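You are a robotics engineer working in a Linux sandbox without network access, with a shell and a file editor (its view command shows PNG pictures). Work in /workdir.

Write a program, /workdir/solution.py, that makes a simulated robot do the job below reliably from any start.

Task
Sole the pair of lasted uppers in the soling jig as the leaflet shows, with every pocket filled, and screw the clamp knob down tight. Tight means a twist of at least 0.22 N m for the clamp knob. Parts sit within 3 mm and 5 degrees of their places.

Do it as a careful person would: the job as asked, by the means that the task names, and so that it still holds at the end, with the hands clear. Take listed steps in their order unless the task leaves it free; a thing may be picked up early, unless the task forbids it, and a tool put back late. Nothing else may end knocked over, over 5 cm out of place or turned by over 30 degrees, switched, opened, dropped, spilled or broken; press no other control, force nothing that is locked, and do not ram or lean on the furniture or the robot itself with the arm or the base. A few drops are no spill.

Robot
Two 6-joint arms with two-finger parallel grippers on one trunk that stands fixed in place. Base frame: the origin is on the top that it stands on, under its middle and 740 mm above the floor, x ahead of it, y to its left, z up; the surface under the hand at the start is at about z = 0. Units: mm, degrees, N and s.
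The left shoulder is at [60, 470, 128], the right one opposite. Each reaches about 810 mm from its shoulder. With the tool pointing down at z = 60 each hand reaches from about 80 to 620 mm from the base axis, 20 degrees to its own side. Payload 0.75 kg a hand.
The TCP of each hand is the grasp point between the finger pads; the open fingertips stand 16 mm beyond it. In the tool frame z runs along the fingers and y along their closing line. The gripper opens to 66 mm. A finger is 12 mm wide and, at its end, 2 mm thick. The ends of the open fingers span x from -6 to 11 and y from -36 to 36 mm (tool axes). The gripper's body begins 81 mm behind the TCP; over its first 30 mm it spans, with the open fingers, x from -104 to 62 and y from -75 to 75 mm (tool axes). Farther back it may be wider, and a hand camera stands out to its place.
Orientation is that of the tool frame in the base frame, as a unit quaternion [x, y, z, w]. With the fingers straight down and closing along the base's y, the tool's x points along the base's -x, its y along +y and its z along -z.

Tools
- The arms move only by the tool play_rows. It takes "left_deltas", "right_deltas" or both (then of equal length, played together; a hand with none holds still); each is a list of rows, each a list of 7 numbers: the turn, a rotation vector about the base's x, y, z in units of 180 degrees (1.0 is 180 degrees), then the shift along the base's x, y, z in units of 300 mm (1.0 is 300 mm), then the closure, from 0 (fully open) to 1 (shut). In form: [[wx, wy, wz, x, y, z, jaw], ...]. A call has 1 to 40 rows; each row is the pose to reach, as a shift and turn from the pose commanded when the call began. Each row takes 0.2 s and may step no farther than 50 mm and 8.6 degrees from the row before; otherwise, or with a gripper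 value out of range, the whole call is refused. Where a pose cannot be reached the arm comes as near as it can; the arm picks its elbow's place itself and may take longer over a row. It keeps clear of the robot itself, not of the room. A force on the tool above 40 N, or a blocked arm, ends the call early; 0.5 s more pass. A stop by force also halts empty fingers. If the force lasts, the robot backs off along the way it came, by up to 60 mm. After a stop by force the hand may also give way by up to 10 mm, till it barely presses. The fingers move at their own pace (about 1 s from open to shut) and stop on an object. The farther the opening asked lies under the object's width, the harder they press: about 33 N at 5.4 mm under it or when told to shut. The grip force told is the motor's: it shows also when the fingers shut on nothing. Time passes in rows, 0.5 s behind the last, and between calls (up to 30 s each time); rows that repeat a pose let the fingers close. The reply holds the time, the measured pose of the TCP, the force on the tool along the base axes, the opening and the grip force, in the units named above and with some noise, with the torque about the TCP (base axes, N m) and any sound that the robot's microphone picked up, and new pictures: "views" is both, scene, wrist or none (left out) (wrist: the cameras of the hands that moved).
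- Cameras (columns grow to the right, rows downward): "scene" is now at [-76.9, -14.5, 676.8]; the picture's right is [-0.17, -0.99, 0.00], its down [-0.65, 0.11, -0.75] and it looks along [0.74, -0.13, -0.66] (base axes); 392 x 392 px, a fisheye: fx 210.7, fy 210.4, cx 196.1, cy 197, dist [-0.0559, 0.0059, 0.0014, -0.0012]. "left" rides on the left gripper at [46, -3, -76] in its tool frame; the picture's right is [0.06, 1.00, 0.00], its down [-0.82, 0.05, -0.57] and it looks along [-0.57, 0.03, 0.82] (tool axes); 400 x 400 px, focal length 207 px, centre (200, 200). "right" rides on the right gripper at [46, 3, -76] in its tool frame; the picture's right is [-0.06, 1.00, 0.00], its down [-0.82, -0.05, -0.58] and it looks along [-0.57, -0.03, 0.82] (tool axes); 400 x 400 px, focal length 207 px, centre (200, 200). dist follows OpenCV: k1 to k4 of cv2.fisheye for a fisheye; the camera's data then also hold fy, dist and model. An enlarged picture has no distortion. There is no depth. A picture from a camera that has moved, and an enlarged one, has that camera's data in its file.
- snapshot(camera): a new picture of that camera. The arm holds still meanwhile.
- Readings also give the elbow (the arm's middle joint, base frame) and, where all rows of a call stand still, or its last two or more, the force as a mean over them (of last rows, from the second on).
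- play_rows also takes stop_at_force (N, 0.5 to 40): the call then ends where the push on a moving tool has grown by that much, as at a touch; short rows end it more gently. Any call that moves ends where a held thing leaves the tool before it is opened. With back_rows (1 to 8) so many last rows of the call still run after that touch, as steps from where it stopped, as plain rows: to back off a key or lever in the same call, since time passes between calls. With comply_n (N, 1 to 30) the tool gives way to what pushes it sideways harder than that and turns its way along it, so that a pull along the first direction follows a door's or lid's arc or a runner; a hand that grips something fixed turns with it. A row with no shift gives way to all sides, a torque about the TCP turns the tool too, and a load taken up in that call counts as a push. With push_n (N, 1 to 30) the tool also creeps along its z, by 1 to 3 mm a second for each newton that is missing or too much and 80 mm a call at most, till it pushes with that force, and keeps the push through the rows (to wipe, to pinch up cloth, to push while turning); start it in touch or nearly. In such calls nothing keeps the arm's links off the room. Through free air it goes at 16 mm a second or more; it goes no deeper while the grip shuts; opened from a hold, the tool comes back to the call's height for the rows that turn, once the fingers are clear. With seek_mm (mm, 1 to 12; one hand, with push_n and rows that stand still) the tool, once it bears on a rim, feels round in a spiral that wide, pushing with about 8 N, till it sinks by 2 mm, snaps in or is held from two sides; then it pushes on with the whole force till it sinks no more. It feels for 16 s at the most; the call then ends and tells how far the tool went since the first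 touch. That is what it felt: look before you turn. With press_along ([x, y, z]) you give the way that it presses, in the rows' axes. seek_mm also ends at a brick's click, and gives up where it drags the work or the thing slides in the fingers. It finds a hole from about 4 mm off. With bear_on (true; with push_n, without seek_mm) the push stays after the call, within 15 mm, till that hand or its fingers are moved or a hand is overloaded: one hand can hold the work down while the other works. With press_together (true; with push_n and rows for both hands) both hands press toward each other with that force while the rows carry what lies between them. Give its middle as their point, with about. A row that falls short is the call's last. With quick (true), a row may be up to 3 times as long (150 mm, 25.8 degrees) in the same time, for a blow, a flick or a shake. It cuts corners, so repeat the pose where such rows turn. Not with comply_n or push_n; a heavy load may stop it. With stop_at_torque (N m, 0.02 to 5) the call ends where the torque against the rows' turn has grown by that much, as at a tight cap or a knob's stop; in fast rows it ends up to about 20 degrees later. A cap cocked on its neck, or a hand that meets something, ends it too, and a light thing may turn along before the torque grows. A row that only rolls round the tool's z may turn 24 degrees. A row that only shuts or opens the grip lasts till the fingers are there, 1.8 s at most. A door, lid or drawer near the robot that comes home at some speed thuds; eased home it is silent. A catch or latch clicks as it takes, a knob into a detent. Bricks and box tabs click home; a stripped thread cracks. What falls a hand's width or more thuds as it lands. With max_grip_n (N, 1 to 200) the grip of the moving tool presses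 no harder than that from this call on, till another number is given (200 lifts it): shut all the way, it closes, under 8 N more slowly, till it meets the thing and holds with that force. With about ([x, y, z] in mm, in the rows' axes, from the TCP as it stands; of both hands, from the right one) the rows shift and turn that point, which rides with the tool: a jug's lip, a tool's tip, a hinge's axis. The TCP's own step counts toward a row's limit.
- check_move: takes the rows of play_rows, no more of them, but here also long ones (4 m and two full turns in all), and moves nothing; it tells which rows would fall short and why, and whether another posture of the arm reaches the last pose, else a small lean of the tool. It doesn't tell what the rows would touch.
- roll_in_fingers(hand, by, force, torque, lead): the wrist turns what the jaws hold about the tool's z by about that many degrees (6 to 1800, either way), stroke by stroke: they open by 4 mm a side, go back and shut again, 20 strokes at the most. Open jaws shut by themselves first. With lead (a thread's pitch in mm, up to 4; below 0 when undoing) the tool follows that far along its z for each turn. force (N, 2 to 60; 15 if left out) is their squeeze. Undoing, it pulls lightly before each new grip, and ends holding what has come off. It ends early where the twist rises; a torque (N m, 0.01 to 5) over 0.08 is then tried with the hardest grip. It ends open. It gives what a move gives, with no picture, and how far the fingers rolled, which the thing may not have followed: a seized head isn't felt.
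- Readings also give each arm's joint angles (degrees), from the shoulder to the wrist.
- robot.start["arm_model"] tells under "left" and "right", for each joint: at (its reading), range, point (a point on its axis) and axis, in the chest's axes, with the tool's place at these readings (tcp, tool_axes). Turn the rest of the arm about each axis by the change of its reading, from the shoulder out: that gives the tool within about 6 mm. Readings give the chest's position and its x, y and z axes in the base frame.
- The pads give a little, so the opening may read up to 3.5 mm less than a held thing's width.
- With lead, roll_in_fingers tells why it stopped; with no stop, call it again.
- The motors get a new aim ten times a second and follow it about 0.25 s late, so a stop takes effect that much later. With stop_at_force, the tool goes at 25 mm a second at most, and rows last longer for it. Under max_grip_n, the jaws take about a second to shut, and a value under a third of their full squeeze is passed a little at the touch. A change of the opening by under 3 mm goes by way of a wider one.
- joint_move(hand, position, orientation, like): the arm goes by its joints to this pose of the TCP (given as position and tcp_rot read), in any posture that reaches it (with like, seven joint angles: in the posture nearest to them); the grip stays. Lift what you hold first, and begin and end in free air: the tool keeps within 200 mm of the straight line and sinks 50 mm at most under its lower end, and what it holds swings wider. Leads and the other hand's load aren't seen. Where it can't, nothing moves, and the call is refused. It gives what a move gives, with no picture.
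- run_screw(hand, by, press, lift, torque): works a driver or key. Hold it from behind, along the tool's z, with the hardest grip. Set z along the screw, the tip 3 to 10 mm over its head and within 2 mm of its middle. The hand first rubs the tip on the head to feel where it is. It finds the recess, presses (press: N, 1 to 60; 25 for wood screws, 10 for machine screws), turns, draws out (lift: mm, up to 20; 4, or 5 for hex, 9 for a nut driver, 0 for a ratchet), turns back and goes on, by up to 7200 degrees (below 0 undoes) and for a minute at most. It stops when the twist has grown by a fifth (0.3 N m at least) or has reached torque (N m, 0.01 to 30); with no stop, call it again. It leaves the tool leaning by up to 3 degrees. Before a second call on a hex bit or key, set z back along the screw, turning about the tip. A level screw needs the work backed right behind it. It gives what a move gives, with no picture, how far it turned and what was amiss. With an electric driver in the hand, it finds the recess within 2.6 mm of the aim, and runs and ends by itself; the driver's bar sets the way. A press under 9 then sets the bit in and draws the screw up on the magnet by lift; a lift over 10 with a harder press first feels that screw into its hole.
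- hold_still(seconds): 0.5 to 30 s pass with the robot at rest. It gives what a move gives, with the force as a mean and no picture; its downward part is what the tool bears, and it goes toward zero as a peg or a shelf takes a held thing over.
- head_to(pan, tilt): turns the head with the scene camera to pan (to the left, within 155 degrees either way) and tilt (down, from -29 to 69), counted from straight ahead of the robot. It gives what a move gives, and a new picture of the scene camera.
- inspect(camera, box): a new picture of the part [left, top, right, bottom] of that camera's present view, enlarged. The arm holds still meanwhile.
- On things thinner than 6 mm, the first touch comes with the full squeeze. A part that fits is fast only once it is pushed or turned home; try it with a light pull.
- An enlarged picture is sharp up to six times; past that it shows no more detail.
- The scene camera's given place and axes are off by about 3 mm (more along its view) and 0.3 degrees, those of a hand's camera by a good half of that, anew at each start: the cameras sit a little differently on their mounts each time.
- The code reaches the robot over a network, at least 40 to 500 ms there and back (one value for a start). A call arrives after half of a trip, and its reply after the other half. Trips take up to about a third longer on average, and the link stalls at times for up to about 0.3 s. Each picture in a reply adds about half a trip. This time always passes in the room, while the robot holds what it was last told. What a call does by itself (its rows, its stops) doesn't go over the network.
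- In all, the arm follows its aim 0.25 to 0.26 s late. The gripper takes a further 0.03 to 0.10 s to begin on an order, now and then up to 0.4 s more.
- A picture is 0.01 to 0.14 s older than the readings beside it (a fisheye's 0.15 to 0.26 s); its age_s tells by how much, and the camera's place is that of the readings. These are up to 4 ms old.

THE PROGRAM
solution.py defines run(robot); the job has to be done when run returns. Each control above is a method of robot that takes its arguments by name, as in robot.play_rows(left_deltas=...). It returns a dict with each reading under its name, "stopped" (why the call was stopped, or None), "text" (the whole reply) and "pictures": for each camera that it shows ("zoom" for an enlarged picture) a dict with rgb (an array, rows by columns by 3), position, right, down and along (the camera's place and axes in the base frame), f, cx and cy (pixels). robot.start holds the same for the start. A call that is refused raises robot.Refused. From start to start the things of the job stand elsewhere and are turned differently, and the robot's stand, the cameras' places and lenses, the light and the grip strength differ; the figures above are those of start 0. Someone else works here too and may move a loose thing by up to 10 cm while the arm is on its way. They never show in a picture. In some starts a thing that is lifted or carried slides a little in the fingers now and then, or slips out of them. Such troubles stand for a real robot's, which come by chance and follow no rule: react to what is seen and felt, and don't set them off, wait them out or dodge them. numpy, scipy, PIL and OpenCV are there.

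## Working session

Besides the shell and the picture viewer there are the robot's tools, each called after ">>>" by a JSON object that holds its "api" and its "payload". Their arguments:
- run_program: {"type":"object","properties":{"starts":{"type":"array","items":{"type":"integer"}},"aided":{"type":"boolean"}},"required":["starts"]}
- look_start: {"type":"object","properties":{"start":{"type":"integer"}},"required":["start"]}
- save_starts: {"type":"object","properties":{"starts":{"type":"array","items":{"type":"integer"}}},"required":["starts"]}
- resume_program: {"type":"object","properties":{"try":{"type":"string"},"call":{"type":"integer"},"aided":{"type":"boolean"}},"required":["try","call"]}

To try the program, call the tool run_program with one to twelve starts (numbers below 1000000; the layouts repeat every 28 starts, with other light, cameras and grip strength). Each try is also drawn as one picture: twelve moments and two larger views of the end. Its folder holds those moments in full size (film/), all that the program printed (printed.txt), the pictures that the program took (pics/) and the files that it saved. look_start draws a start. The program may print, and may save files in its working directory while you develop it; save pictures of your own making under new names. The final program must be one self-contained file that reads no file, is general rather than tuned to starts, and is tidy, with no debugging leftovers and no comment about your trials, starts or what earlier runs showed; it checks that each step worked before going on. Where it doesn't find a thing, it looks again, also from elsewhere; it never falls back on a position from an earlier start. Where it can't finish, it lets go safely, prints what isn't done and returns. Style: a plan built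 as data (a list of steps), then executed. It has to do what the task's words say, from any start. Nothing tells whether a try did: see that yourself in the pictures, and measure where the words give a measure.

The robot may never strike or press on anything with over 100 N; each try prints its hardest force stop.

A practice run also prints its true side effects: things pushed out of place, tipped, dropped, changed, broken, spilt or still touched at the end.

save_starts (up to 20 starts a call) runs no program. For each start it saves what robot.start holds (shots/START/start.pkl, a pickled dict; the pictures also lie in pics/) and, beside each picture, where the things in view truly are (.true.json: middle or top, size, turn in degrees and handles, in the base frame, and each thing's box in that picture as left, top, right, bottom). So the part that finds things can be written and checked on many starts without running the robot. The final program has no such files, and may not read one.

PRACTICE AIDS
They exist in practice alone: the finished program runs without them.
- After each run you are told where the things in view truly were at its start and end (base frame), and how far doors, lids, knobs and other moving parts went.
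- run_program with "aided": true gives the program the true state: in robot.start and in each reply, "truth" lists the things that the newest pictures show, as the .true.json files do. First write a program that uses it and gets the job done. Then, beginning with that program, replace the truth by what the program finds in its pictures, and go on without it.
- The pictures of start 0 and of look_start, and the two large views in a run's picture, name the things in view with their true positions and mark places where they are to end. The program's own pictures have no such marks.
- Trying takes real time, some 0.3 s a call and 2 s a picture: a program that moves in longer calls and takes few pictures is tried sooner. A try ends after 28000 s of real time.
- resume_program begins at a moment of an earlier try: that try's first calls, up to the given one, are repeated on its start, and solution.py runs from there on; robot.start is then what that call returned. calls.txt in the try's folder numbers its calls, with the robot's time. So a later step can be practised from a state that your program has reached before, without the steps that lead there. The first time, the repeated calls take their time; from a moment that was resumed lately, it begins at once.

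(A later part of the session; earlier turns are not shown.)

```bash
cd /workdir && cat src/d_shapes.py src/f_plan.py
```

```text
# ---------------------------------------------------------------- the hand, the jig and the parts

def look_of(*rgb):
    """The colour weighting that is blind to every shade of this colour, and rises toward grey."""
    colour = unit(np.array(rgb, float))
    look = 1 - colour.sum() * colour
    return tuple(look / np.abs(look).max())


def tint_of(*rgb):
    """The colour weighting that is blind to every grey, and rises away from this colour."""
    look = np.mean(rgb) - np.array(rgb, float)
    return tuple(look / np.abs(look).max())


DARK, BRIGHT = (1 / 3, 1 / 3, 1 / 3), (-1 / 3, -1 / 3, -1 / 3)
BLUE, TEAL, GREEN, MAGENTA = (50, 95, 190), (50, 185, 145), (50, 145, 70), (165, 82, 115)
YELLOW, ORANGE, RED, PINK = (215, 180, 45), (230, 125, 40), (185, 52, 42), (215, 135, 130)

FINGERTIP = np.array([[8.4, 0.0, 17.7], [-1.3, 0.0, 16.3]])
FINGER_EDGE = np.array([[14.04, 14.82, -12], [8.41, 0.48, 17.67], [-1.23, -0.07, 16.27], [-21.52, 5.53, -40]])
FINGER_BLADE = np.vstack([FINGERTIP, FINGERTIP + [0, 2, 0], [[-26, 6, -52], [-26, 26, -52], [18, 4, -37], [18, 24, -37]]])
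FINGER_ROOT = np.array([[x, y, z] for x, z in ((18, -37), (27, -43), (29, -54), (18, -80), (-26, -52), (-22, -80))
                        for y in (4.5, 27)])
FINGERS = {side: Shape(2.0).line((FINGER_EDGE * [1, side, 1])[::side], DARK, closed=False)
           .solid(np.maximum(FINGER_BLADE, [-99, 2.9, -99]) * [1, side, 1]).solid(FINGER_ROOT * [1, side, 1]) for side in (-1, 1)}
FINGER_SKIN = np.vstack([skin(FINGER_BLADE, 2.5), skin(FINGER_ROOT, 6)])
BODY_SKIN = np.vstack([skin(prism(outline, low, high), 7) for outline, low, high in (
    (rectangle(46, 152), -105, -71), (rectangle(42, 24, 43), -100, -63),
    (rectangle(84, 46, -63), -140, -90), (circle(38, 8), -235, -105))])


def hand_points(gap):
    """Points on the hand, in the tool frame."""
    finger = FINGER_SKIN + [0, gap / 2, 0]
    return np.vstack([finger, finger * [1, -1, 1], BODY_SKIN])


Grip = namedtuple('Grip', 'x y yaw width tips cost')
ROUGH = 3.4  # a grip that costs this much or more only serves to move a part about the table
Colour = namedtuple('Colour', 'hue saturation brightness relief', defaults=[0])


class Kind:
    """One sort of thing, in its own frame with z = 0 at its underside.

    shapes, sunk: what the cameras see of it, free and in its place.  blocks: (outline, height), the room that it takes.
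    grips: where the fingertips may close on it.  turns: the turns about z that leave it the same.
    colour and patch: the tint, relative to the table's, and the (outline, height) that it is found by.
    """

    def __init__(self, name, shapes, blocks, grips=(), turns=(0,), colour=None, patch=None):
        self.name, self.shapes, self.blocks, self.grips, self.turns = name, shapes, blocks, grips, turns
        self.colour, self.patch, self.sunk = colour, patch or blocks[0], shapes
        self.middle = np.r_[(self.patch[0].min(0) + self.patch[0].max(0)) / 2, 0]
        self.height = max(height for _, height in blocks)
        self.length = np.ptp(blocks[0][0], axis=0).max()
        self.round = turns == ANY_TURN
        if grips:
            self.skin, self.feet = skin(prism(blocks[0][0], 0, 3), 7), skin(prism(grown(blocks[0][0], -3), 0, 0.1), 4)


ANY_TURN, HALF_TURN = tuple(range(0, 360, 15)), (0, 180)

PLATE_TOP = 12.0
STUD_X, STUD_RADIUS, STUD_TOP = -41.4, 3.8, 151.7
HEEL_ARC = np.array([[-59.6, 86.0], [-66.8, 83.5], [-75.2, 78.0], [-80.9, 69.5], [-82.0, 62.2],
                     [-80.8, 54.8], [-76.1, 47.2], [-67.9, 41.4], [-59.8, 38.2]])
TOE_ARC = np.array([[58.6, 26.8], [68.4, 29.1], [77.0, 33.8], [83.0, 40.3], [86.2, 47.8], [86.7, 55.4],
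                    [85.9, 62.2], [82.3, 69.7], [75.5, 77.0], [69.1, 81.3], [61.2, 85.4]])
LETTERS = {'left': [[10.9, 69.5], [-10.7, 69.4], [-11.1, 53.2], [-7.3, 53.4], [-7.3, 65.1], [10.9, 65.1]],
           'right': [[9.2, -54.2], [-9.0, -54.1], [-9.3, -57.9], [-2.1, -57.9], [-2.7, -62.8], [-9.0, -66.8], [-10.5, -72.5],
                     [-2.0, -66.5], [1.0, -69.5], [4.6, -70.3], [7.8, -68.7], [9.6, -64.5]]}
LEFT_SOLE = np.array([
    [-77.0, -6.7], [-73.0, -11.8], [-66.3, -16.5], [-54.7, -19.9], [-43.0, -22.2], [-30.2, -23.6], [-16.4, -25.1],
    [-2.4, -26.6], [11.6, -28.0], [25.6, -29.2], [38.9, -30.0], [48.6, -30.1], [58.8, -29.0], [66.8, -26.0],
    [72.9, -21.9], [76.7, -17.0], [78.5, -11.6], [78.7, -5.1], [77.1, 1.5], [73.0, 7.4], [65.2, 13.6], [54.2, 19.2],
    [42.6, 23.4], [30.7, 26.8], [20.5, 28.1], [11.2, 27.8], [-1.9, 26.5], [-15.8, 25.0], [-29.6, 23.5], [-42.0, 22.0],
    [-53.2, 19.7], [-64.9, 16.7], [-72.7, 11.8], [-76.7, 6.9], [-78.3, 2.2], [-78.3, -1.9]])
SOLE_WIDTHS = ((-25, 48.5), (-12, 50.9), (0, 53.3), (12, 55.7))
OUTSOLE_FLOOR, MIDSOLE_BED, POCKET_DEPTH = 3.0, 17.0, 10.0
ROUND_POCKETS, LIGHT_POCKET, SHANK_POCKET = ((-53.1, -0.1), (40.15, 7.95), (40.15, -13.95)), (-27.45, -0.1), (5.0, -0.1)
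NECK, NECK_TOP, CAP_SEAT = (-43.7, -1.05), 81.7, 75.0
UPPER_LINES = ([[-16.7, 17.3, 44.4], [-13.4, 13.2, 49.2], [-9.0, 7.8, 54.7], [-7.2, -0.2, 57.0],
                [-8.4, -8.4, 55.2], [-11.8, -13.3, 51.1], [-15.4, -17.9, 46.8]],
               [[-1.1, -18.4, 41.7], [2.4, -13.7, 45.6], [5.0, -8.3, 48.9], [5.9, -0.3, 50.4],
                [4.7, 7.4, 48.6], [0.3, 15.8, 43.0], [-4.1, 18.1, 39.6]],
               [[50.1, -25.1, 11.6], [61.6, -21.5, 13.8], [68.8, -15.8, 14.7], [71.1, -8.6, 14.6],
                [69.6, -0.7, 14.0], [63.2, 5.8, 14.5], [52.6, 13.0, 13.1]])
BAR_SEAT, THREAD_START = 125.0, 145.0


def jig_kind():
    arcs, plate, stud = Shape(), Shape(-1.0), Shape()
    outline = rectangle(207.7, 248.1)
    blocks = [(outline, PLATE_TOP), (circle(STUD_RADIUS + 1, 12, STUD_X), STUD_TOP + 2)]
    for middle in (HEEL_ARC, TOE_ARC, mirrored(HEEL_ARC), mirrored(TOE_ARC)):
        along = unit(np.gradient(middle, axis=0))
        out = np.c_[along[:, 1], -along[:, 0]]
        blocks.append((np.vstack([middle + 4.2 * out, (middle - 4.2 * out)[::-1]]), PLATE_TOP + 6))
        for k in range(len(middle) - 1):
            m, n = middle[k:k + 2], out[k:k + 2]
            arcs.piece(np.vstack([prism(m + 4.16 * n, PLATE_TOP, PLATE_TOP + 5.86), prism(m - 4.16 * n, PLATE_TOP, PLATE_TOP + 4.16),
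                                  at_height(m - 2.46 * n, PLATE_TOP + 5.86)]), look_of(*BLUE), group='arcs')
    plate.line(at_height(outline, PLATE_TOP), DARK, True, 0.5).solid(prism(outline, -5, PLATE_TOP))
    for x, y in rectangle(188, 228):
        plate.piece(prism(circle(4.83, 6, x, y), PLATE_TOP, PLATE_TOP + 1.5), DARK)
    for letter in LETTERS.values():
        plate.line(at_height(letter, PLATE_TOP), DARK)
    rod = prism(circle(STUD_RADIUS, 16, STUD_X), PLATE_TOP, STUD_TOP)
    return Kind('jig', [arcs, plate, stud.piece(rod, DARK, True).solid(rod)], blocks)


def leaflet_kind(lean=0.53):
    """The leaflet leans back from its lower edge, whose middle is its origin."""
    corners = np.array([[262 * lean, 210, 264], [0, 210, 2], [0, -210, 2], [262 * lean, -210, 264]])
    sheet = Shape().line(corners, BRIGHT, closed=False).solid(np.vstack([corners, corners + [20, 0, 0]]))
    steps = [(rectangle(196 - z * lean, 424, 97 + z * lean / 2), z + 10) for z in range(0, 260, 10)]
    return Kind('leaflet', [sheet], steps)


def sided(side, points):
    return np.array(points, float) if side == 'left' else mirrored(points)


def sole_grips(extra, tips, rim, floor):
    """Across the whole sole or, where there is no room beside it, on its rim."""
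    across = [Grip(x, 0, yaw, width + extra, tips, abs(x) / 25) for x, width in SOLE_WIDTHS for yaw in HALF_TURN]
    edge = (dict(SOLE_WIDTHS)[0] + extra - rim) / 2
    return across + [Grip(0, sign * edge, yaw + 5.5 * sign, rim, floor + 0.8, 9) for sign in (-1, 1) for yaw in HALF_TURN]


def sole_edge(side, margin, z):
    return at_height(sided(side, grown(LEFT_SOLE, margin)), z)


def outsole_kind(side):
    outline, inner = (sole_edge(side, margin, 0)[:, :2] for margin in (1.4, -1.58))
    letter = np.array(LETTERS[side])
    letter = 0.47 * (letter - (letter.min(0) + letter.max(0)) / 2) - [2.3, 0.4]
    shape = Shape(0.5).piece(np.vstack([sole_edge(side, 2.0, 3.0), sole_edge(side, 1.38, 8.6)]), look_of(*MAGENTA), weight=0.6)
    shape.piece(np.vstack([sole_edge(side, 1.38, 3.0), sole_edge(side, 1.3, 8.9)]), tint_of(*MAGENTA), weight=0.6)
    shape.line(at_height(inner, 7.0), DARK, weight=0.3).line(at_height(letter, 3.95), BRIGHT, weight=2).solid(prism(outline, -1.5, 7))
    return Kind(side + ' outsole', [shape], [(outline, OUTSOLE_FLOOR), (band(outline, inner), 9)], sole_grips(2.8, 2.5, 2.9, OUTSOLE_FLOOR),
                colour=Colour(28, 0.22, (-1.6, 0.2)), patch=(outline, 6))


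def midsole_kind(side):
    outline, inner = (sole_edge(side, margin, 0)[:, :2] for margin in (0.9, -2.66))
    shape = Shape(-0.3)
    for pocket in [circle(9.5, 20, *centre) for centre in ROUND_POCKETS] + [rectangle(18.9, 26.8, *LIGHT_POCKET),
                                                                            rectangle(35.0, 15.3, *SHANK_POCKET)]:
        shape.line(at_height(sided(side, pocket), 17.3), DARK)
    shape.line(at_height(inner, 21.2), DARK, weight=0.3).line(sole_edge(side, -0.5, 23.9), BRIGHT, weight=0.4)
    shape.solid(prism(outline, -1, MIDSOLE_BED - 1.2))
    return Kind(side + ' midsole', [shape], [(outline, MIDSOLE_BED), (band(outline, inner), 23)], sole_grips(2.6, 13, 3.5, MIDSOLE_BED),
                colour=Colour(None, 0.3, (-0.9, 2.0), 0.04), patch=(outline, 18))


def upper_kind(side):
    centre = np.multiply(NECK, [1, SIDES[side]])
    base, neck = sided(side, grown(LEFT_SOLE, -4)), oval(38.8, 18.6, 2.71) + centre
    peg = np.vstack([prism(neck, 50, NECK_TOP - 1.5), at_height(grown(neck, -1.5), NECK_TOP)])
    ring, angle = oval(49.9, 25.3, 2.28, -1.0, 16) + centre, np.arange(16) * np.pi / 8
    rise = 55.2 + 1.8 * np.cos(angle) + 5.4 * np.cos(2 * angle) - 0.4 * np.cos(3 * angle)
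    collar = np.vstack([np.c_[grown(ring, 3.1 * c), rise + 3.1 * s] for c, s in circle(1.0, 12)[[-2, -1, 0, 1, 2, 3]]])
    *strap, toe = (sided(side, line) for line in UPPER_LINES)
    bulk = np.vstack([prism(base, 1, 10), toe, collar, *strap, [[-73, 0, 30], [-62, 14, 30], [-62, -14, 30]]])
    top = Shape(1).piece(peg, look_of(*TEAL), group='neck').solid(peg)
    top.piece(np.c_[grown(ring, -2.3), rise], tint_of(*TEAL), group='neck', weight=0.3)
    body = Shape(1).piece(collar, tint_of(*PINK), weight=0.5).line(toe, DARK, closed=False).solid(bulk - [0, 0, 4])
    body.piece(prism(base, 1, 8), DARK, True, 'body', 0.5).piece(bulk, DARK, group='body', weight=0)
    for edge in strap:
        body.line(edge, BRIGHT, closed=False)
    blocks = [(base, 24), (oval(120, 48, 3, -16), 42), (oval(84, 38, 3, -34), 58), (grown(ring, 3), 64), (neck, NECK_TOP)]
    return Kind('lasted ' + side + ' upper', [top, body], blocks, [Grip(*centre, yaw, 18.5, 67, 0) for yaw in HALF_TURN],
                colour=Colour(-173, 0.5, (-1.6, 0.4)), patch=(grown(neck, 3), 75))


def block_kind(name, outline, height, bevel, rgb, colour, turns, tips, hole=0.0):
    """A part that is one bevelled prism, held across its middle."""
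    body = bevelled(outline, height, bevel)
    shape = Shape(0.3).piece(body, look_of(*rgb) if rgb else DARK).solid(body)
    if rgb:
        shape.piece(body, tint_of(*rgb), weight=0.5)
    if hole:
        shape.line(at_height(circle(hole), height - 0.5), DARK, weight=3 if turns == ANY_TURN else 1)
    length, width = np.ptp(outline, axis=0)
    grips = [Grip(0, 0, 0, width, tips, 1.5 * (width > length + 1))]
    if length > FULL_GAP:
        grips += [Grip(x, 0, 0, width, tips, ROUGH + abs(x) / 25) for x in (-50, -25, 25, 50)]
    elif turns == HALF_TURN:
        grips.append(Grip(0, 0, 90, length, tips, 0 if length < 40 else ROUGH))
    if height == POCKET_DEPTH:
        grips += [grip._replace(tips=height, cost=ROUGH + 3) for grip in grips]
    kind = Kind(name, [shape], [(outline, height)], grips, turns, colour)
    if height == POCKET_DEPTH:
        kind.sunk = [Shape().line(at_height(grown(outline, -bevel / 4), height - bevel / 2), look_of(*rgb))]
        kind.rgb, kind.face = np.array(rgb), np.vstack([at_height(outline * share, height) for share in (0.3, 0.5, 0.7)])
    return kind


JIG, LEAFLET = jig_kind(), leaflet_kind()
OUTSOLE, MIDSOLE, UPPER = ({side: make(side) for side in SIDES} for make in (outsole_kind, midsole_kind, upper_kind))
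SHANK = block_kind('arch shank', rectangle(33.7, 13.85), 10, 0.45, BLUE, Colour(124, 0.45, (-2, 0.3)), HALF_TURN, 5)
LIGHT = block_kind('heel light', rectangle(17.7, 25.6), 10, 0.7, GREEN, Colour(-143, 0.35, (-2, 0.3)), HALF_TURN, 5)
PAD = block_kind('cushion pad', circle(8.83), 10, 1.0, ORANGE, Colour(-57, 0.45, (-1.5, 0.4)), ANY_TURN, 5)
CAP = block_kind('press cap', oval(48.6, 28.3, 2.67), 18, 1.0, RED, Colour(-5, 0.5, (-2, 0.2)), HALF_TURN, 5)
BAR = block_kind('press bar', rectangle(155.5, 27.6), 12, 0.3, YELLOW, Colour(-84, 0.55, (-1.2, 0.6)), HALF_TURN, 2.5, 4.7)
KNOB = block_kind('clamp knob', circle(17.75), 18, 1.0, None, Colour(None, 0.4, (-4, -0.55)), ANY_TURN, 5, 4.3)


# ---------------------------------------------------------------- choosing grips and ways

Grasp = namedtuple('Grasp', 'tool width cost')
Choice = namedtuple('Choice', 'cost arm grasp turn tool place_turn', defaults=[None] * 5)
Rake = namedtuple('Rake', 'cost arm tool gap way')
NO_CHOICE = Choice(np.inf)
LEANS, CANTS = (0, -6, 6, -12, 12, -20, 20, -28, 28, -36, 36), (0, -8, 8, -15, 15, -22, 22)


@cache
def grasps(kind):
    """The tool poses, in a kind's own frame, that it can be held with: leaning about the closing line, or canted across it."""
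    result = []
    for grip, lean, cant in product(kind.grips, LEANS, CANTS[:1] if kind.round else CANTS):
        drop = grip.width * np.tan(np.radians(abs(cant)))
        lower_tip = min(grip.tips, kind.height - (3.7 if cant else 2.2) - drop)
        if lower_tip >= 0.5:
            R = turn('z', grip.yaw) @ DOWN @ turn('x', cant) @ turn('y', lean)
            tips = carry(R, FINGERTIP)
            tool = shift(grip.x, grip.y, lower_tip + drop / 2) @ shift(*-tips.mean(0)[:2], -tips[:, 2].min()) @ R
            result.append(Grasp(tool, grip.width, grip.cost + (lean / 15) ** 2 + (ROUGH + (cant / 10) ** 2 if cant else 0)))
    return result


def station_cost(arm, ground, points, T, rise):
    """How awkward it is for the tool to come down to T from that much higher."""
    slack = arm.slack(arm.solve(T))
    if slack < 0:
        return np.inf
    room = ground.room(carry(T, points))
    if room < 0:
        return np.inf
    slack = min(slack, arm.slack(arm.solve(shift(z=rise) @ T)))
    return 12 / (1 + room) + 20 / (4 + slack) if slack >= 0 else np.inf


def by_cost(choices):
    return sorted((choice for choice in choices if choice.cost < np.inf), key=lambda choice: choice.cost)


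def stations(holds, ground, kind, T, rise=30):
    """The ways in which these holds (arm, grasp) fit a part at T."""
    found = []
    for arm, grasp in holds:
        points = hand_points(grasp.width + 5)
        for angle in kind.turns:
            tool = T @ turn('z', angle) @ grasp.tool
            found.append(Choice(grasp.cost + station_cost(arm, ground, points, tool, rise), arm, grasp, angle, tool))
    return by_cost(found)


def pairings(picks, places):
    """The ways to pick a part up with a hold that also serves to put it down."""
    best = {(place.arm, id(place.grasp)): place for place in reversed(places)}
    pairs = ((pick, best.get((pick.arm, id(pick.grasp)), NO_CHOICE)) for pick in picks)
    return by_cost(pick._replace(cost=pick.cost + place.cost - pick.grasp.cost, place_turn=place.turn) for pick, place in pairs)


def permitted(choices):
    return (choice for choice in choices if not choice.arm.barred(choice.tool, choice.grasp.width + 12))


def holds_in(choices):
    return list({(choice.arm, id(choice.grasp)): (choice.arm, choice.grasp) for choice in choices}.values())


def free_spots(ground, kind, near):
    """Some poses near a point at which a part can lie on the table with room all round."""
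    grid = sorted(((x, y) for x in range(185, 440, 30) for y in range(-420, 421, 30)
                   if np.hypot(x - 60, abs(y) - 470) > 240), key=lambda p: norm(np.subtract(p, near)))
    yaws = [0] if kind.round else range(0, 360 // len(kind.turns), 45)
    margin = skin(prism(grown(kind.blocks[0][0], 6), 1, 3), 6)
    spots = (flat(x, y, 0, yaw) for x, y in grid for yaw in yaws)
    return list(islice((spot for spot in spots if ground.room(carry(spot, margin)) >= 11), 12 * len(yaws)))


def relay(holds, ground, part, places):
    """The best way to move a part to a free spot from which it can be put in its place: (cost, choice, spot)."""
    kind, best = part.kind, (np.inf, None, None)
    picks = list(islice(permitted(stations(holds, ground, kind, part.pose())), 4))
    if picks and places:
        for spot in free_spots(ground, kind, (200, (picks[0].arm.shoulder[1] + places[0].arm.shoulder[1]) * 0.3)):
            first = pairings(picks, stations(holds_in(picks), ground, kind, spot))
            second = pairings(stations(holds_in(places)[:4], ground, kind, spot), places)
            if first and second and first[0].cost + second[0].cost < best[0]:
                best = first[0].cost + second[0].cost, first[0], spot
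    return best


def rakes(arms, ground, part):
    """The ways to set the fingertips down behind a low part, and to draw it over the table to where a grip fits."""
    kind, found = part.kind, []
    body, gap = carry(part.pose(), kind.skin), 0.3 * kind.grips[0].width
    points = hand_points(gap)
    for bearing in range(0, 360, 12) if kind.height < 30 else ():
        way, aside = turn('z', bearing)[:3, :2].T
        moves = [shift(*far * way) for far in (0, 25, 50, 75, 100)]
        if min(ground.room(carry(move, body + [0, 0, 1])) for move in moves[1:]) < 3:
            continue
        for askew, lean, yaw in product((0, -24, 24, -48, 48, -72, 72), (20, 35, 45, 53), (0, 180, -25, 25, 155, 205)):
            R = turn('z', bearing + askew) @ turn('y', lean) @ turn('z', yaw) @ DOWN
            tool = shift(*part.middle() + [0, 0, max(2.0, kind.height - 7)] - min(carry(R, points), key=lambda point: point[2])) @ R
            fingers = carry(tool, points)
            gaps = fingers[fingers[:, 2] < kind.height, None] - body
            tool = shift(*-way * (2 + (gaps @ way)[np.abs(gaps @ aside) < 4].max())) @ tool
            for arm in arms:
                if station_cost(arm, ground, points, tool, 30) < np.inf:
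                    cost = max(station_cost(arm, ground, points, move @ tool, 30) for move in moves)
                    found.append(Rake(cost + (lean + abs(askew) + abs(wrap(yaw, 180))) / 20, arm, tool, gap, 100 * way))
    holds = list(product(arms, grasps(kind)))
    return (rake for rake in by_cost(found)
            if not rake.arm.barred(rake.tool, gap) and stations(holds, ground, kind, shift(*0.7 * rake.way) @ part.pose()))


def raised(arm, T, height, pull=0.0):
    """The joints for the tool at least this high above T, drawn toward the shoulder as far as it takes."""
    toward = np.r_[unit(arm.shoulder[:2] - T[:2, 3]), 0]
    for extra in range(0, 200, 10):
        joints = arm.solve(shift(*(toward * (pull + extra))) @ shift(z=max(0.0, height - T[2, 3])) @ T)
        if arm.slack(joints) >= -2:
            return joints
    return None


def between(arm, a, b):
    """Evenly spaced joints from a (left out) to b."""
    tools = [arm.forward(a + (b - a) * share) for share in np.linspace(0, 1, 7)]
    steps = np.array([untwist(inv(one) @ other) for one, other in zip(tools, tools[1:])])
    count = int(6 * max(norm(steps[:, :3]).max() / 38, norm(steps[:, 3:]).max() / 7)) + 1
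    return [a + (b - a) * (k + 1) / count for k in range(count)]


def route(arm, ground, points, goal):
    """The lowest way to these joints on which the points (tool frame) keep clear of everything."""
    start, end = arm.pose(), arm.pose(joints=goal)
    ends = [carry(T, points[::40]) for T in (start, end)]
    best, lowest = (-np.inf, None), min(start[2, 3], end[2, 3])
    ways = [(height, pull) for height in (0, 90, 120, 150, 180, 215, 250, 300) for pull in (0, 70, 150) if not 0 < height < lowest]
    for height, pull in sorted(ways, key=lambda way: way[0] + way[1]):
        corners = [arm.joints, raised(arm, start, height, pull), raised(arm, end, height, pull), goal]
        if any(corner is None for corner in corners):
            continue
        path = [joints for a, b in zip(corners, corners[1:]) if norm(a - b) > 0.3 for joints in between(arm, a, b) + [b]] or [goal]
        spare = 0.0
        for a, b in zip([arm.joints] + path, path):
            for share in (0.33, 0.67, 1.0):
                T = arm.pose(joints=a + (b - a) * share)
                away = min(norm(carry(T, points[::40]) - there).max() for there in ends)
                need = np.clip((away - 12) / 4, 0, 15)
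                if need:
                    spare = min(spare, ground.room(carry(shift(z=-need) @ T, points)) - min(need, 11))
            if spare <= best[0]:
                break
        if spare > -1:
            return path
        best = max(best, (spare, path), key=lambda entry: entry[0])
    if best[0] < -7:
        raise Trouble('there is no clear way')
    return best[1]
```

```bash
cd /workdir && cat src/e_scene.py; cat m_kn3.py; cat x_stage.py; cat t_dev.py; cat x_knob.py
```

```text
# ---------------------------------------------------------------- where things are

class Thing:
    """Something in the scene. It rides on its parent (an arm or another thing), or lies on the table."""

    def __init__(self, belief, name, kind):
        self.belief, self.name, self.kind = belief, name, kind
        self.parent, self.known, self.done, self.unsure, self.width = None, False, False, False, 0.0

    def put(self, T, spread, parent=None, pivot=np.eye(4)):
        """Take it to be at T in its parent's frame, give or take the spread about the pivot."""
        self.parent, self.known, self.before, self.after = parent, True, T @ pivot, inv(pivot)
        self.belief.reset(self.name, spread)

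    def local(self, values=None):
        return self.before @ twist((values or self.belief)[self.name]) @ self.after

    def pose(self, values=None):
        return self.local(values) if self.parent is None else self.parent.pose(values) @ self.local(values)

    def middle(self):
        return carry(self.pose(), self.kind.middle)

    def shapes(self):
        return self.kind.sunk if self.done else self.kind.shapes

    def lineage(self):
        return [self] + (self.parent.lineage() if isinstance(self.parent, Thing) else [])

    def loosen(self, spread):
        self.belief.loosen(self.name, spread)


def lying(across, yaw):
    """The spread of something that lies flat."""
    return [across, across, 0.1, 0.05, 0.05, yaw]


def free(along, about):
    return [along] * 3 + [about] * 3


class Ground:
    """The height of everything on the table, and the same widened by several margins."""

    CORNER, SIZE = np.array([-200, -850]), np.array([1100, 1700])
    MARGINS = (0, 1, 2, 3, 4, 6, 8, 11, 15)

    def __init__(self, blocks):
        level = np.zeros(self.SIZE, np.uint8)
        for outline, height in sorted(blocks, key=lambda block: block[1]):
            corners = np.round((outline - self.CORNER)[:, ::-1] * 8).astype(np.int32)
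            cv2.fillPoly(level, [corners], int(np.clip(height, 0, 255)), shift=3)
        levels = [level]
        for step in np.diff(self.MARGINS):
            shape = cv2.MORPH_RECT if len(levels) == 2 else cv2.MORPH_ELLIPSE
            levels.append(cv2.dilate(levels[-1], cv2.getStructuringElement(shape, (2 * step + 1,) * 2)))
        self.levels = np.dstack(levels)

    def under(self, points):
        i, j = np.clip(np.round(points[:, :2] - self.CORNER).astype(int), 0, self.SIZE - 1).T
        return self.levels[i, j]

    def room(self, points):
        """The widest margin that all these points keep; -1 if one of them strikes something."""
        clear = np.all(self.under(points) <= np.minimum(points[:, 2:], 254), 0).sum()
        return self.MARGINS[clear - 1] if clear else -1

    def resting(self, kind, T):
        """How a kind comes to lie if it is let down over the flat pose T."""
        heights = self.under(carry(T, kind.feet))[:, 0].astype(float)
        if not heights.any():
            return T
        plane = np.c_[kind.feet[:, :2], np.ones(len(heights))]
        ahead, aside, height = linprog([0, 0, 1], -plane, -heights, bounds=[(-0.5, 0.5), (-0.5, 0.5), (0, None)]).x
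        return T @ twist([0, 0, height, *np.degrees(np.arctan([aside, -ahead])), 0])

    def landing(self, kind, eye, x, y, yaw):
        """The lowest resting pose of a kind whose patch shows, from the eye, as if it lay on the table at x, y."""
        for lift in (*range(0, 40, 4), *range(40, 160, 12)):
            xy = eye[:2] + ([x, y] - eye[:2]) * (1 - lift / (eye[2] - kind.patch[1]))
            T = self.resting(kind, flat(*xy, 0, yaw) @ shift(*-kind.middle))
            if carry(T, kind.middle)[2] <= lift + 2:
                break
        return T


class Overhead:
    """Pictures from one place, laid on the table's plane, in tints relative to the table's own."""

    STEP, CORNER, SIZE = 2.0, np.array([-60, -680]), (440, 680)

    def __init__(self, views, cameras, screens):
        self.eye = cameras[0][:3, 3]
        points = at_height(self.CORNER + self.STEP * np.indices(self.SIZE).reshape(2, -1).T, 0)
        rgb, inside = np.zeros((*self.SIZE, 3), np.float32), np.zeros(self.SIZE)
        for view, camera in zip(views, cameras):
            seen = carry(inv(camera), points)
            pixels = view.pixels(seen).reshape(*self.SIZE, 2)
            depth = np.minimum(pixels, view.size - 1 - pixels).min(2) * (seen[:, 2] > 20).reshape(self.SIZE)
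            better = depth > inside
            rgb[better], inside[better] = view.colours(pixels)[better], depth[better]
        valid = (inside > 0).astype(np.uint8)
        for points in screens:
            cv2.fillConvexPoly(valid, cv2.convexHull(self.cells(points)[:, ::-1].astype(np.int32)), 0)
        table = np.median(rgb[valid > 0], 0)
        tint = np.log((np.where(valid[..., None], rgb, table) + 8) / (table + 8))
        red, blue = tint[..., 0] - tint[..., 1], tint[..., 2] - tint[..., 1]
        self.hue, self.saturation = np.degrees(np.arctan2(blue, red)), np.hypot(red, blue)
        level = tint.mean(2)
        around = cv2.medianBlur(np.clip(128 + 100 * level, 0, 255).astype(np.uint8), 61) / 100 - 1.28
        self.brightness = level - np.clip(around, -0.3, 0.3)
        slope = np.hypot(*np.gradient(cv2.GaussianBlur(level, (0, 0), 0.8)))
        self.relief = cv2.erode(cv2.dilate(slope, np.ones((7, 7))), np.ones((13, 13)))

    def cells(self, points):
        """Where points in the room show in the grid."""
        below = self.eye[:2] + (points[:, :2] - self.eye[:2]) * self.eye[2] / np.maximum(self.eye[2] - points[:, 2:], 20)
        return (below - self.CORNER) / self.STEP

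    def places(self, kind, count):
        """The likeliest (x, y, yaw) for the patch of a kind's colour."""
        colour, (outline, height) = kind.colour, kind.patch
        mask = (self.brightness > colour.brightness[0]) & (self.brightness < colour.brightness[1]) & (self.relief >= colour.relief)
        if colour.hue is None:
            mask &= self.saturation < colour.saturation
        else:
            mask &= (self.saturation > colour.saturation) & (np.abs(wrap(self.hue - colour.hue)) < 20)
        nearer = 1 - height / self.eye[2]
        outline = (outline - kind.middle[:2]) / nearer / self.STEP
        half = int(norm(outline).max()) + 9
        yaws = [0] if kind.round else range(0, 180, 12)
        answers = []
        for yaw in yaws:
            inner = np.zeros((2 * half + 1,) * 2, np.float32)
            cv2.fillPoly(inner, [np.round(outline @ turn('z', -yaw)[:2, :2] + half)[:, ::-1].astype(np.int32)], 1)
            ring = cv2.dilate(inner, np.ones((15, 15))) - cv2.dilate(inner, np.ones((7, 7)))
            answers.append(cv2.filter2D(mask.astype(np.float32), -1, inner / inner.sum() - ring / ring.sum()))
        best, which = np.max(answers, 0), np.argmax(answers, 0)
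        found = []
        while len(found) < count and best.max() > 0.12:
            i, j = np.unravel_index(best.argmax(), best.shape)
            xy = self.eye[:2] + (self.CORNER + self.STEP * np.array([i, j]) - self.eye[:2]) * nearer
            if abs(xy[1]) < np.interp(xy[0], [0, 60, 150, 220], [380, 380, 540, 640]) and xy[0] > -35 and norm(xy) > 55:
                found.append((*xy, yaws[which[i, j]]))
            cv2.circle(best, (int(j), int(i)), int(0.8 * (half - 9)) + 5, 0, -1)
        return found


def fisheye_pixels(picture, points):
    lens = np.array([[picture['f'], 0, picture['cx']], [0, picture['fy'], picture['cy']], [0, 0, 1.0]])
    seen = carry(inv(View(picture).given), points)[None]
    return cv2.fisheye.projectPoints(seen, np.zeros(3), np.zeros(3), lens, np.array(picture['dist'], float))[0][0]


def in_sight(view, camera, thing):
    seen = carry(inv(camera) @ thing.pose(), thing.kind.shapes[0].points)
    pixels = view.pixels(seen)
    return np.any((seen[:, 2] > 20) & np.all((pixels > -30) & (pixels < view.size + 30), 1))


class Scene:
    """The jig, the leaflet and the parts, as the cameras find them."""

    WALL = 330.0

    def __init__(self, robot, belief, kinds):
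        self.robot, self.belief = robot, belief
        self.jig, self.leaflet = Thing(belief, 'jig', JIG), Thing(belief, 'leaflet', LEAFLET)
        self.parts = [Thing(belief, f'{kind.name} {number}', kind) for number, kind in enumerate(kinds)]
        self.tilts = cycle((60, 57, 63))
        belief.reset('head', [3, 3, 4, 0.3, 0.3, 0.3])

    def things(self):
        return [thing for thing in [self.jig, self.leaflet] + self.parts if thing.known]

    def loose(self, kind=None):
        return [part for part in self.parts if not part.done and kind in (None, part.kind)]

    def missing(self):
        return [part for part in self.loose() if not part.known]

    def ground(self, without=None):
        blocks = [(circle(52), 20), (circle(36), 255), (rectangle(400, 1700, self.jig.pose()[0, 3] + self.WALL + 200), 255)]
        for y in (-470, 470):
            blocks += [(circle(106, 16, 60, y)[1::2], 6), (circle(70, 16, 60, y), 170)]
        for thing in self.things():
            if thing is not without:
                T = thing.pose()
                blocks += [(carry(T, at_height(outline, 0))[:, :2], T[2, 3] + height + 0.3) for outline, height in thing.kind.blocks]
        return Ground(blocks)

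    # from the head

    def tiles(self):
        """Enlarged pictures of the whole table."""
        picture = self.robot.head_to(pan=0, tilt=next(self.tilts))['pictures']['scene']
        views = []
        for x in (170, 520):
            for y in (-370, 0, 370):
                corners = fisheye_pixels(picture, at_height(rectangle(370, 390, x, y), 0))
                middle, half = (corners.min(0) + corners.max(0)) / 2, np.ptp(corners, axis=0).max() / 2
                box = [int(v) for v in (*(middle - half), *(middle + half))]
                views.append(View(self.robot.inspect(camera='scene', box=box)['pictures']['zoom']))
        return views

    @staticmethod
    def head_camera(view, values):
        return view.given @ twist(values['head'])

    def match(self, kind, views, camera_of, start, spread, search=0, reaches=(6, 3, 2)):
        """Lay a kind on the edges near a flat pose: the pose found, and the fit."""
        backs = [inv(camera_of(view, self.belief)) for view in views]

        def layout_of(x):
            T = start @ flat(x[0], x[1], 0, x[2])
            return [(view, shape, back @ T, True) for view, back in zip(views, backs) for shape in kind.shapes]

        x, information = np.zeros(3), prior(spread)
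        if search:
            x, _ = coarse_fit(layout_of, x, information + prior(1e3, 1e3, 0.1), search)
        fit = Fit(layout_of, x, information, reaches)
        return start @ flat(fit.x[0], fit.x[1], 0, fit.x[2]), fit

    def settle_in(self, thing, T, views, camera_of, groups):
        """Enter a thing that was found at T into the belief."""
        thing.put(T, lying(20, 10))
        self.belief.accept(self.belief.fit(groups + [thing.name], lambda values: [
            (view, shape, inv(camera_of(view, values)) @ thing.pose(values), True)
            for view in views for shape in thing.kind.shapes], (2,)))
        thing.loosen(lying(0.6, 0.2 if thing is self.jig else 1.5))

    def find_fixtures(self, views):
        def best(thing, views, starts, spread, search):
            found = [self.match(thing.kind, views, self.head_camera, start, spread, search, (10, 5, 3, 2)) for start in starts]
            T, fit = max(found, key=lambda pair: np.dot(pair[1].scores, pair[1].counts))
            if fit.merit < 0.45:
                raise Trouble(f'the {thing.name} was not found')
            self.settle_in(thing, T, views, self.head_camera, [])

        best(self.jig, views[4:5], [flat(370, 0, 0, yaw) for yaw in range(-12, 13, 4)], [80, 80, 8], 120)
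        behind = [self.jig.pose() @ shift(x, y) for x in (130, 142, 160) for y in range(-120, 121, 15)]
        best(self.leaflet, views[3:], behind, [30, 60, 4], 0)

    def screens(self):
        """Points round each of the things whose colours could be taken for a part's."""
        tall = [self.leaflet] + [part for part in self.loose() if part.known and part.kind.height > 50]
        arcs = [carry(self.jig.pose(), prism(outline, PLATE_TOP, top)) for outline, top in JIG.blocks[2:]]
        return arcs + [carry(thing.pose(), np.vstack([shape.points for shape in thing.kind.shapes])) for thing in tall]

    def find_parts(self, views, camera_of, groups):
        """Look for the missing parts, the tall ones first."""
        cameras = [camera_of(view, self.belief) for view in views]
        for tall in (True, False):
            batch = [part for part in self.missing() if (part.kind.height > 50) == tall]
            overhead, ground, sightings = Overhead(views, cameras, self.screens()), self.ground(), []
            for kind in dict.fromkeys(part.kind for part in batch):
                for place in overhead.places(kind, sum(part.kind.colour == kind.colour for part in self.parts) + 2):
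                    sightings.append((*self.sighting(kind, place, ground, views, cameras, camera_of), kind))
            for score, T, view, kind in sorted(sightings, key=lambda sighting: -sighting[0]):
                wanted = [part for part in batch if part.kind is kind and not part.known]
                eye, top = cameras[0][:3, 3], kind.middle + [0, 0, kind.patch[1]]
                rivals = [carry(part.pose(), part.kind.middle + [0, 0, part.kind.patch[1]]) for part in self.parts
                          if part.known and (not part.done or part.kind.colour == kind.colour)]
                if score > 0.5 and wanted and all(norm(np.cross(unit(carry(T, top) - eye), rival - eye)) > 9 for rival in rivals):
                    self.settle_in(wanted[0], T, [view], camera_of, groups)

    def sighting(self, kind, place, ground, views, cameras, camera_of):
        """How well a kind fits round a patch of its colour, its pose there, and the view that shows it."""
        x, y, yaw = place
        centred = [np.abs(view.pixels(carry(inv(camera), [[x, y, kind.patch[1]]]))[0] - view.size / 2).max()
                   for view, camera in zip(views, cameras)]
        view, eye = views[np.argmin(centred)], cameras[0][:3, 3]
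        extra = range(0, 360, 24) if kind.height > 50 else {1: HALF_TURN, 2: (0, 45, 90, 135)}.get(len(kind.turns), (0,))
        found = [self.match(kind, [view], camera_of, ground.landing(kind, eye, x, y, yaw + e), [8, 8, 12], 10) for e in extra]
        T, _ = max(found, key=lambda pair: pair[1].merit)
        found += [self.match(kind, [view], camera_of, T @ offset, [8, 8, 12])
                  for offset in (shift(), shift(x=-4), shift(x=4), shift(y=-3), shift(y=3))]
        T, fit = max(found, key=lambda pair: pair[1].merit)
        return fit.merit, T, view

    # from a hand

    def look(self, arm, view, focus, search=0, guesses=({},), reaches=(8, 4, 2), near=130):
        """Fit the things in focus and their neighbours to a picture of the hand's camera; the fit has a score for each."""
        camera = arm.camera()
        others = [thing for thing in self.things() if thing not in focus and in_sight(view, camera, thing)]
        centre = arm.pose()[:2, 3]
        tracked = focus + [thing for thing in others if thing is self.jig or
                           thing is not self.leaflet and norm(thing.pose()[:2, 3] - centre) < near]
        covers = [thing for thing in others if thing not in tracked]
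        fingers = [(FINGERS[side], shift(y=side * arm.gap / 2)) for side in (-1, 1)]

        def layout_from(values):
            back, hand = inv(arm.camera(values)), inv(arm.mount(values))
            return ([(view, shape, T, thing in tracked) for thing in tracked + covers
                     for T in [back @ thing.pose(values)] for shape in thing.shapes()]
                    + [(view, shape, hand @ T, False) for shape, T in fingers])

        names = list(dict.fromkeys(member.name for thing in tracked for member in thing.lineage()))
        fit = self.belief.fit(arm.groups + names, layout_from, reaches, search, guesses)
        owners = np.array([number for number, thing in enumerate(tracked) for _ in thing.shapes()])
        counts, hits = (np.bincount(owners, weights) for weights in (fit.counts, np.multiply(fit.counts, fit.scores)))
        fit.count = dict(zip(tracked, counts))  #dev
        fit.score = dict(zip(tracked, hits / np.maximum(counts, 1)))
        return fit
import glob,re
for f in sorted(glob.glob('runs/03[48]_*/out.txt')+glob.glob('runs/04[0157]_*/out.txt')):
    s=open(f).read()
    if '== clamp knob' not in s or '== tightening' not in s: continue
    k=s[s.index('== clamp knob'):s.index('== tightening')]; t=s[s.index('== tightening'):]
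    ch=re.findall(r'choice clamp knob.*\] (\w)\w+ cost \S+ w \d+ lean (\d+)',k)
    g=re.findall(r'gap 0.0 -> (\S+) (\S+)N z (\S+)',k)
    m=[(re.sub(r'\s+',' ',a).split()[:3],b) for a,b in re.findall(r'miss \[(.*?)\] proud \S+ stop (\S+)',k)]
    rel=re.findall(r'gap 40.5 -> \S+ \S+ z (\S+)',k)
    r=[x.split()[2] for x in re.findall(r'rests \[(.*?)\]',k)]
    print(f[5:17],ch[-1],'grip',g[-1][1],'z',g[-1][2],'rel',rel,'dz %.1f'%(float(rel[-1])-float(g[-1][2])),' '.join(f'{a[2]}({a[0]},{a[1]};s{b})' for a,b in m),'R',r,'T',re.findall(r'tight (\S+)',t)[-1:], len(re.findall('stroke',t)))
_TODO = {'right heel light': 'lost', 'press bar': 'askew'}
_old_insert = Job.insert
def _insert(self, part, choice, step):
    mode = _TODO.pop(step.name, None)
    if mode == 'askew':
        return _old_insert(self, part, choice, step._replace(seat=step.seat @ turn('z', 7)))
    _old_insert(self, part, choice, step)
    if mode == 'lost':
        part.known = False; part.parent = None
        raise Trouble('test: lost in the pocket')
Job.insert = _insert
import pickle, time, traceback, copy, builtins
_OUT = []
def print(*a, **k):
    _OUT.append(' '.join(map(str, a)))
np.set_printoptions(precision=2, suppress=True, linewidth=200)
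Belief.deviation = lambda self, name: np.sqrt(np.diag(self.covariance)[self.index[name]])
LOG, STATE, _look, _run, _tiles = [], dict(step='prep', n=0), Scene.look, run, Scene.tiles
def _draw(fit, view, text):
    im = cv2.resize(np.clip(view.rgb[..., ::-1], 0, 255).astype(np.uint8), None, fx=1.5, fy=1.5, interpolation=cv2.INTER_CUBIC)
    for e, (f, w) in zip(fit.edges, fit.picks):
        for u, k in zip(e.pixels, w):
            cv2.circle(im, tuple(np.round(((u + .5) * 1.5 - .5) * 16).astype(int)), 14, (0, 255, 0) if k > .4 else (0, 0, 255), -1, cv2.LINE_AA, 4)
    cv2.putText(im, text, (3, 14), 0, .5, (0, 255, 255))
    return im
def look(self, arm, view, focus, *a, **k):
    fit = _look(self, arm, view, focus, *a, **k); STATE['n'] += 1; n = STATE['n']
    txt = ' '.join(f'{t.name[-11:]}:{fit.score[t]:.2f}/{fit.count[t]:.0f}' for t in focus)
    d = untwist(inv(arm.pose()) @ arm.pose(fit.values))
    if VERBOSE: print(f'  L{n} {txt} sur {fit.surprise:.1f} arm {d[:3].round(1)} own {(fit.values[focus[0].name] - self.belief[focus[0].name]).round(1)}')
    cv2.imwrite(f'L{n:03d}.jpg', _draw(fit, view, f'{n} {STATE["step"]} {txt}'))
    LOG.append(dict(n=n, step=STATE['step'], view={**view.__dict__, 'rgb': view.rgb.astype(np.uint8)}, cam=arm.camera(fit.values), tool=arm.pose(fit.values), gap=arm.gap, side=arm.side, joints=arm.joints,
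                    focus=[t.name for t in focus], things={t.name: (t.kind.name, t.pose(fit.values)) for t in self.things()}))
    return fit
def tiles(self):
    v = _tiles(self); LOG.append(dict(n=-1, tiles=[{**t.__dict__, 'rgb': t.rgb.astype(np.uint8)} for t in v])); return v
Scene.look, Scene.tiles = look, tiles
def _wrap(cls, name, after):
    old = getattr(cls, name)
    def new(self, *a, **k):
        r = old(self, *a, **k); after(self, r, *a, **k); return r
    setattr(cls, name, new)
_wrap(Arm, 'set_gap', lambda s, r, g: print(f'  gap {g:.1f} -> {s.gap} {s.grip}N z {s.pose()[2,3]:.1f} F {s.force}'))
_wrap(Job, 'choose', lambda s, r, step, *a: print(f'  choice {r[0].name} {r[0].pose()[:2,3].round()} {r[1].arm.side} cost {r[1].cost:.1f} w {r[1].grasp.width:.0f} lean {np.degrees(np.arccos(min(1,-r[1].grasp.tool[2,2]))):.0f}', 'RELAY' if r[2] is not None else ''))
def _known(s, r, views, *a):
    print('  found: missing', [p.name for p in s.missing()], 'raised', [(p.name, *p.middle().round().tolist()) for p in s.loose() if p.known and p.middle()[2] > 1])
    if len(views) == 1: STATE['n'] += 1; cv2.imwrite(f'L{STATE["n"]:03d}.jpg', views[0].rgb[..., ::-1].astype(np.uint8)); LOG.append(dict(n=-2, view={**views[0].__dict__, 'rgb': views[0].rgb.astype(np.uint8)}, cam=a[0](views[0], s.belief))); print(f'  L{STATE["n"]} search')
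_wrap(Scene, 'find_parts', _known)
_wrap(Job, 'examine', lambda s, r, p: print('  examined', p.name, p.middle().round(1), round(yaw_of(p.pose())), 'tilt', round(tilt_of(p.pose()), 1), s.belief.deviation(p.name)))
class Counting:
    def __init__(s, r): s.r, s.start, s.Refused, s.calls, s.clock = r, r.start, r.Refused, 0, 0
    def __getattr__(s, name):
        def f(**k):
            rep = getattr(s.r, name)(**k); s.calls += 1; s.clock = rep.get('clock', s.clock)
            for key in rep:
                if 'sound' in key or 'hear' in key: print('  SOUND', rep[key])
            if rep.get('stopped'): print('  STOP', name, rep['stopped'])
            if name == 'play_rows' and 'short' in rep['text']: print('  SHORT', [l for l in rep['text'].split('\n') if 'short' in l])
            return rep
        return f
STOP, TOURS, RESUME, MOVES, VERBOSE = None, (), None, False, True
def _go(s, r, goal, step=25.0, **k):
    if MOVES and step <= 8: print('    go', step, (s.pose()[:3, 3] - goal[:3, 3]).round(1), untwist(s.pose() @ inv(goal))[3:].round(1))
_wrap(Arm, 'go', _go)
def dump(job):
    nm = lambda p: None if p is None else getattr(p, 'name', None) or p.side
    return dict(belief=job.belief.__dict__, calls=job.robot.calls, placed={k: v.name for k, v in job.placed.items()},
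                arms=[{k: v for k, v in a.__dict__.items() if k not in ('robot', 'belief', 'reply')} for a in job.arms],
                things={t.name: {**{k: v for k, v in t.__dict__.items() if k not in ('belief', 'kind')}, 'parent': nm(t.parent)} for t in [job.scene.jig, job.scene.leaflet] + job.scene.parts})
def restore(robot, d):
    init = Arm.__init__
    def fake(self, robot, side, belief): self.__dict__.update(d['arms'][side == 'right']); self.robot, self.belief = robot, belief
    Arm.__init__ = fake; job = Job(robot); Arm.__init__ = init
    job.belief.__dict__.update(d['belief']); T = {t.name: t for t in [job.scene.jig, job.scene.leaflet] + job.scene.parts}; T.update({a.side: a for a in job.arms})
    for n, v in d['things'].items(): T[n].__dict__.update(v); T[n].parent = T.get(v['parent'])
    job.placed = {k: T[v] for k, v in d['placed'].items()}
    return job
def tour(job, step):
    part = job.placed[step.name]; STATE['step'] = 'tour ' + step.name; ground = job.scene.ground()
    for side in ('left', 'right'):
        arm = job.arms[side == 'right']; sign = SIDES[side]; arm.closure = 0.0; n = 0
        c = carry(job.scene.jig.pose(), [-10, 50 * sign, part.pose()[2, 3] + part.kind.height / 2])
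        for yaw, lean, bearing, dist in ((0, 5, 0, 200), (90, 10, -90, 200), (-90, 25, -90, 210), (170, 10, -30, 200), (-140, 30, -40, 220), (40, 35, -50, 210), (-40, 20, -40, 190), (130, 25, -60, 220)):
            R = turn('z', sign * bearing) @ turn('y', -lean) @ turn('z', sign * (yaw - bearing)) @ DOWN
            for extra in (0, 30, 60):
                T = shift(*(c - (dist + extra) * carry(R, [-0.12, 0, 0.99]) - carry(R, arm.mount()[:3, 3]))) @ R
                if arm.slack(arm.solve(T)) < 0 or ground.room(carry(shift(z=-10) @ T, hand_points(FULL_GAP))) < 11: continue
                try: job.travel(arm, T); job.observe(arm, [job.scene.jig], least=0.0)
                except Trouble as e: print(e)
                break
def _step(name):
    old = getattr(Job, name)
    def new(self, step):
        STATE['step'] = step.name; print(f'== {step.name} call {self.robot.calls} t {self.robot.clock:.0f}')
        if step.name == STOP: raise SystemExit
        r = old(self, step)
        if step.name in TOURS: tour(self, step)
        return r
    setattr(Job, name, new)
for _n in {s.action for s in PLAN} - {'clear_hands'}: _step(_n)
def run(robot):
    robot = Counting(robot); t0 = time.time()
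    try:
        if RESUME:
            d = pickle.loads(__import__('base64').b64decode(RESUME)); robot.calls = d['calls']; job = restore(robot, d)
            if 'EXPERIMENT' in globals(): EXPERIMENT(job)
            else:
                for step in PLAN:
                    if step.name not in job.placed and not job.carry_out(step): break
                job.clear_hands()
        else: _run(robot)
    except SystemExit: pass
    except Exception: print('CRASH', traceback.format_exc())
    print('END calls', robot.calls, 't', robot.clock, 'real', round(time.time() - t0))
    pickle.dump(LOG, open('log.pkl', 'wb')); open('out.txt', 'w').write('\n'.join(_OUT) + '\n')
    builtins.print('\n'.join(l[-300:] for l in _OUT if not l.startswith((' ', '==')))[-700:])
def _run(robot):
    job = Job(robot); job.prepare()
    job.carry_out(PLAN[-1])
    knob = job.placed['clamp knob']; ground = job.scene.ground(knob)
    opts = []
    for arm in job.arms:
        for lean in range(-8, 9, 2):
            R = DOWN @ turn('y', lean); tool = shift(z=10) @ R @ shift(z=-11)
            for t in ANY_TURN:
                T = knob.pose() @ turn('z', t) @ tool; j = arm.solve(T)
                c = station_cost(arm, ground, hand_points(46), T, 15)
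                if c < np.inf: opts.append((c + abs(lean) + abs(j[5] * arm.sense[5] + 90) / 60, arm, tool, t, lean))
    c, arm, tool, t, lean = min(opts, key=lambda o: o[0]); print('choice', round(c, 1), arm.side, t, lean, arm.limits[5], arm.sense)
    goal = lambda h=0: shift(z=h) @ knob.pose() @ turn('z', t) @ tool
    arm.closure = 1 - 48 / 66
    job.travel(arm, goal(22)); job.observe(arm, [knob]); arm.go(goal(), 4); arm.settle(goal(), 1, 1.2, 3); job.observe(arm, [knob], least=0)
    def rep(tag):
        tq = arm.reply[arm.side + '_torque']
        print(f' {tag} j6 {arm.joints[5]:.1f} aim {arm.aim[5]:.1f} tq {np.dot(tq, arm.forward(arm.joints)[:3, 2]):.2f} gap {arm.gap} grip {arm.grip} p {arm.pose()[:3, 3] - knob.pose()[:3, 3]} F {arm.force} t {robot.clock:.0f}')
    e6 = np.eye(6)[5] * arm.sense[5]
    for stroke in range(3):
        arm.set_gap(0); rep('shut')
        for k in range(4):
            arm.send([arm.aim + 45 * e6]); rep('turn')
        arm.set_gap(46); rep('open')
        arm.send([arm.aim - 180 * e6]); rep('back')
        knob.loosen([0, 0, 2, 0, 0, 0]); job.observe(arm, [knob], least=0); print('knob', knob.pose()[:3, 3])
    for k in range(2):
        r = job.robot.roll_in_fingers(hand=arm.side, by=540, lead=1.5, torque=0.35); arm.read(r); rep('roll')
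        print({k: v for k, v in r.items() if k not in ('text', 'pictures') and not k.startswith(('left', 'right', 'chest', 'head'))})
        knob.loosen([0, 0, 3, 0, 0, 0]); job.observe(arm, [knob], least=0); print('knob', knob.pose()[:3, 3])
```

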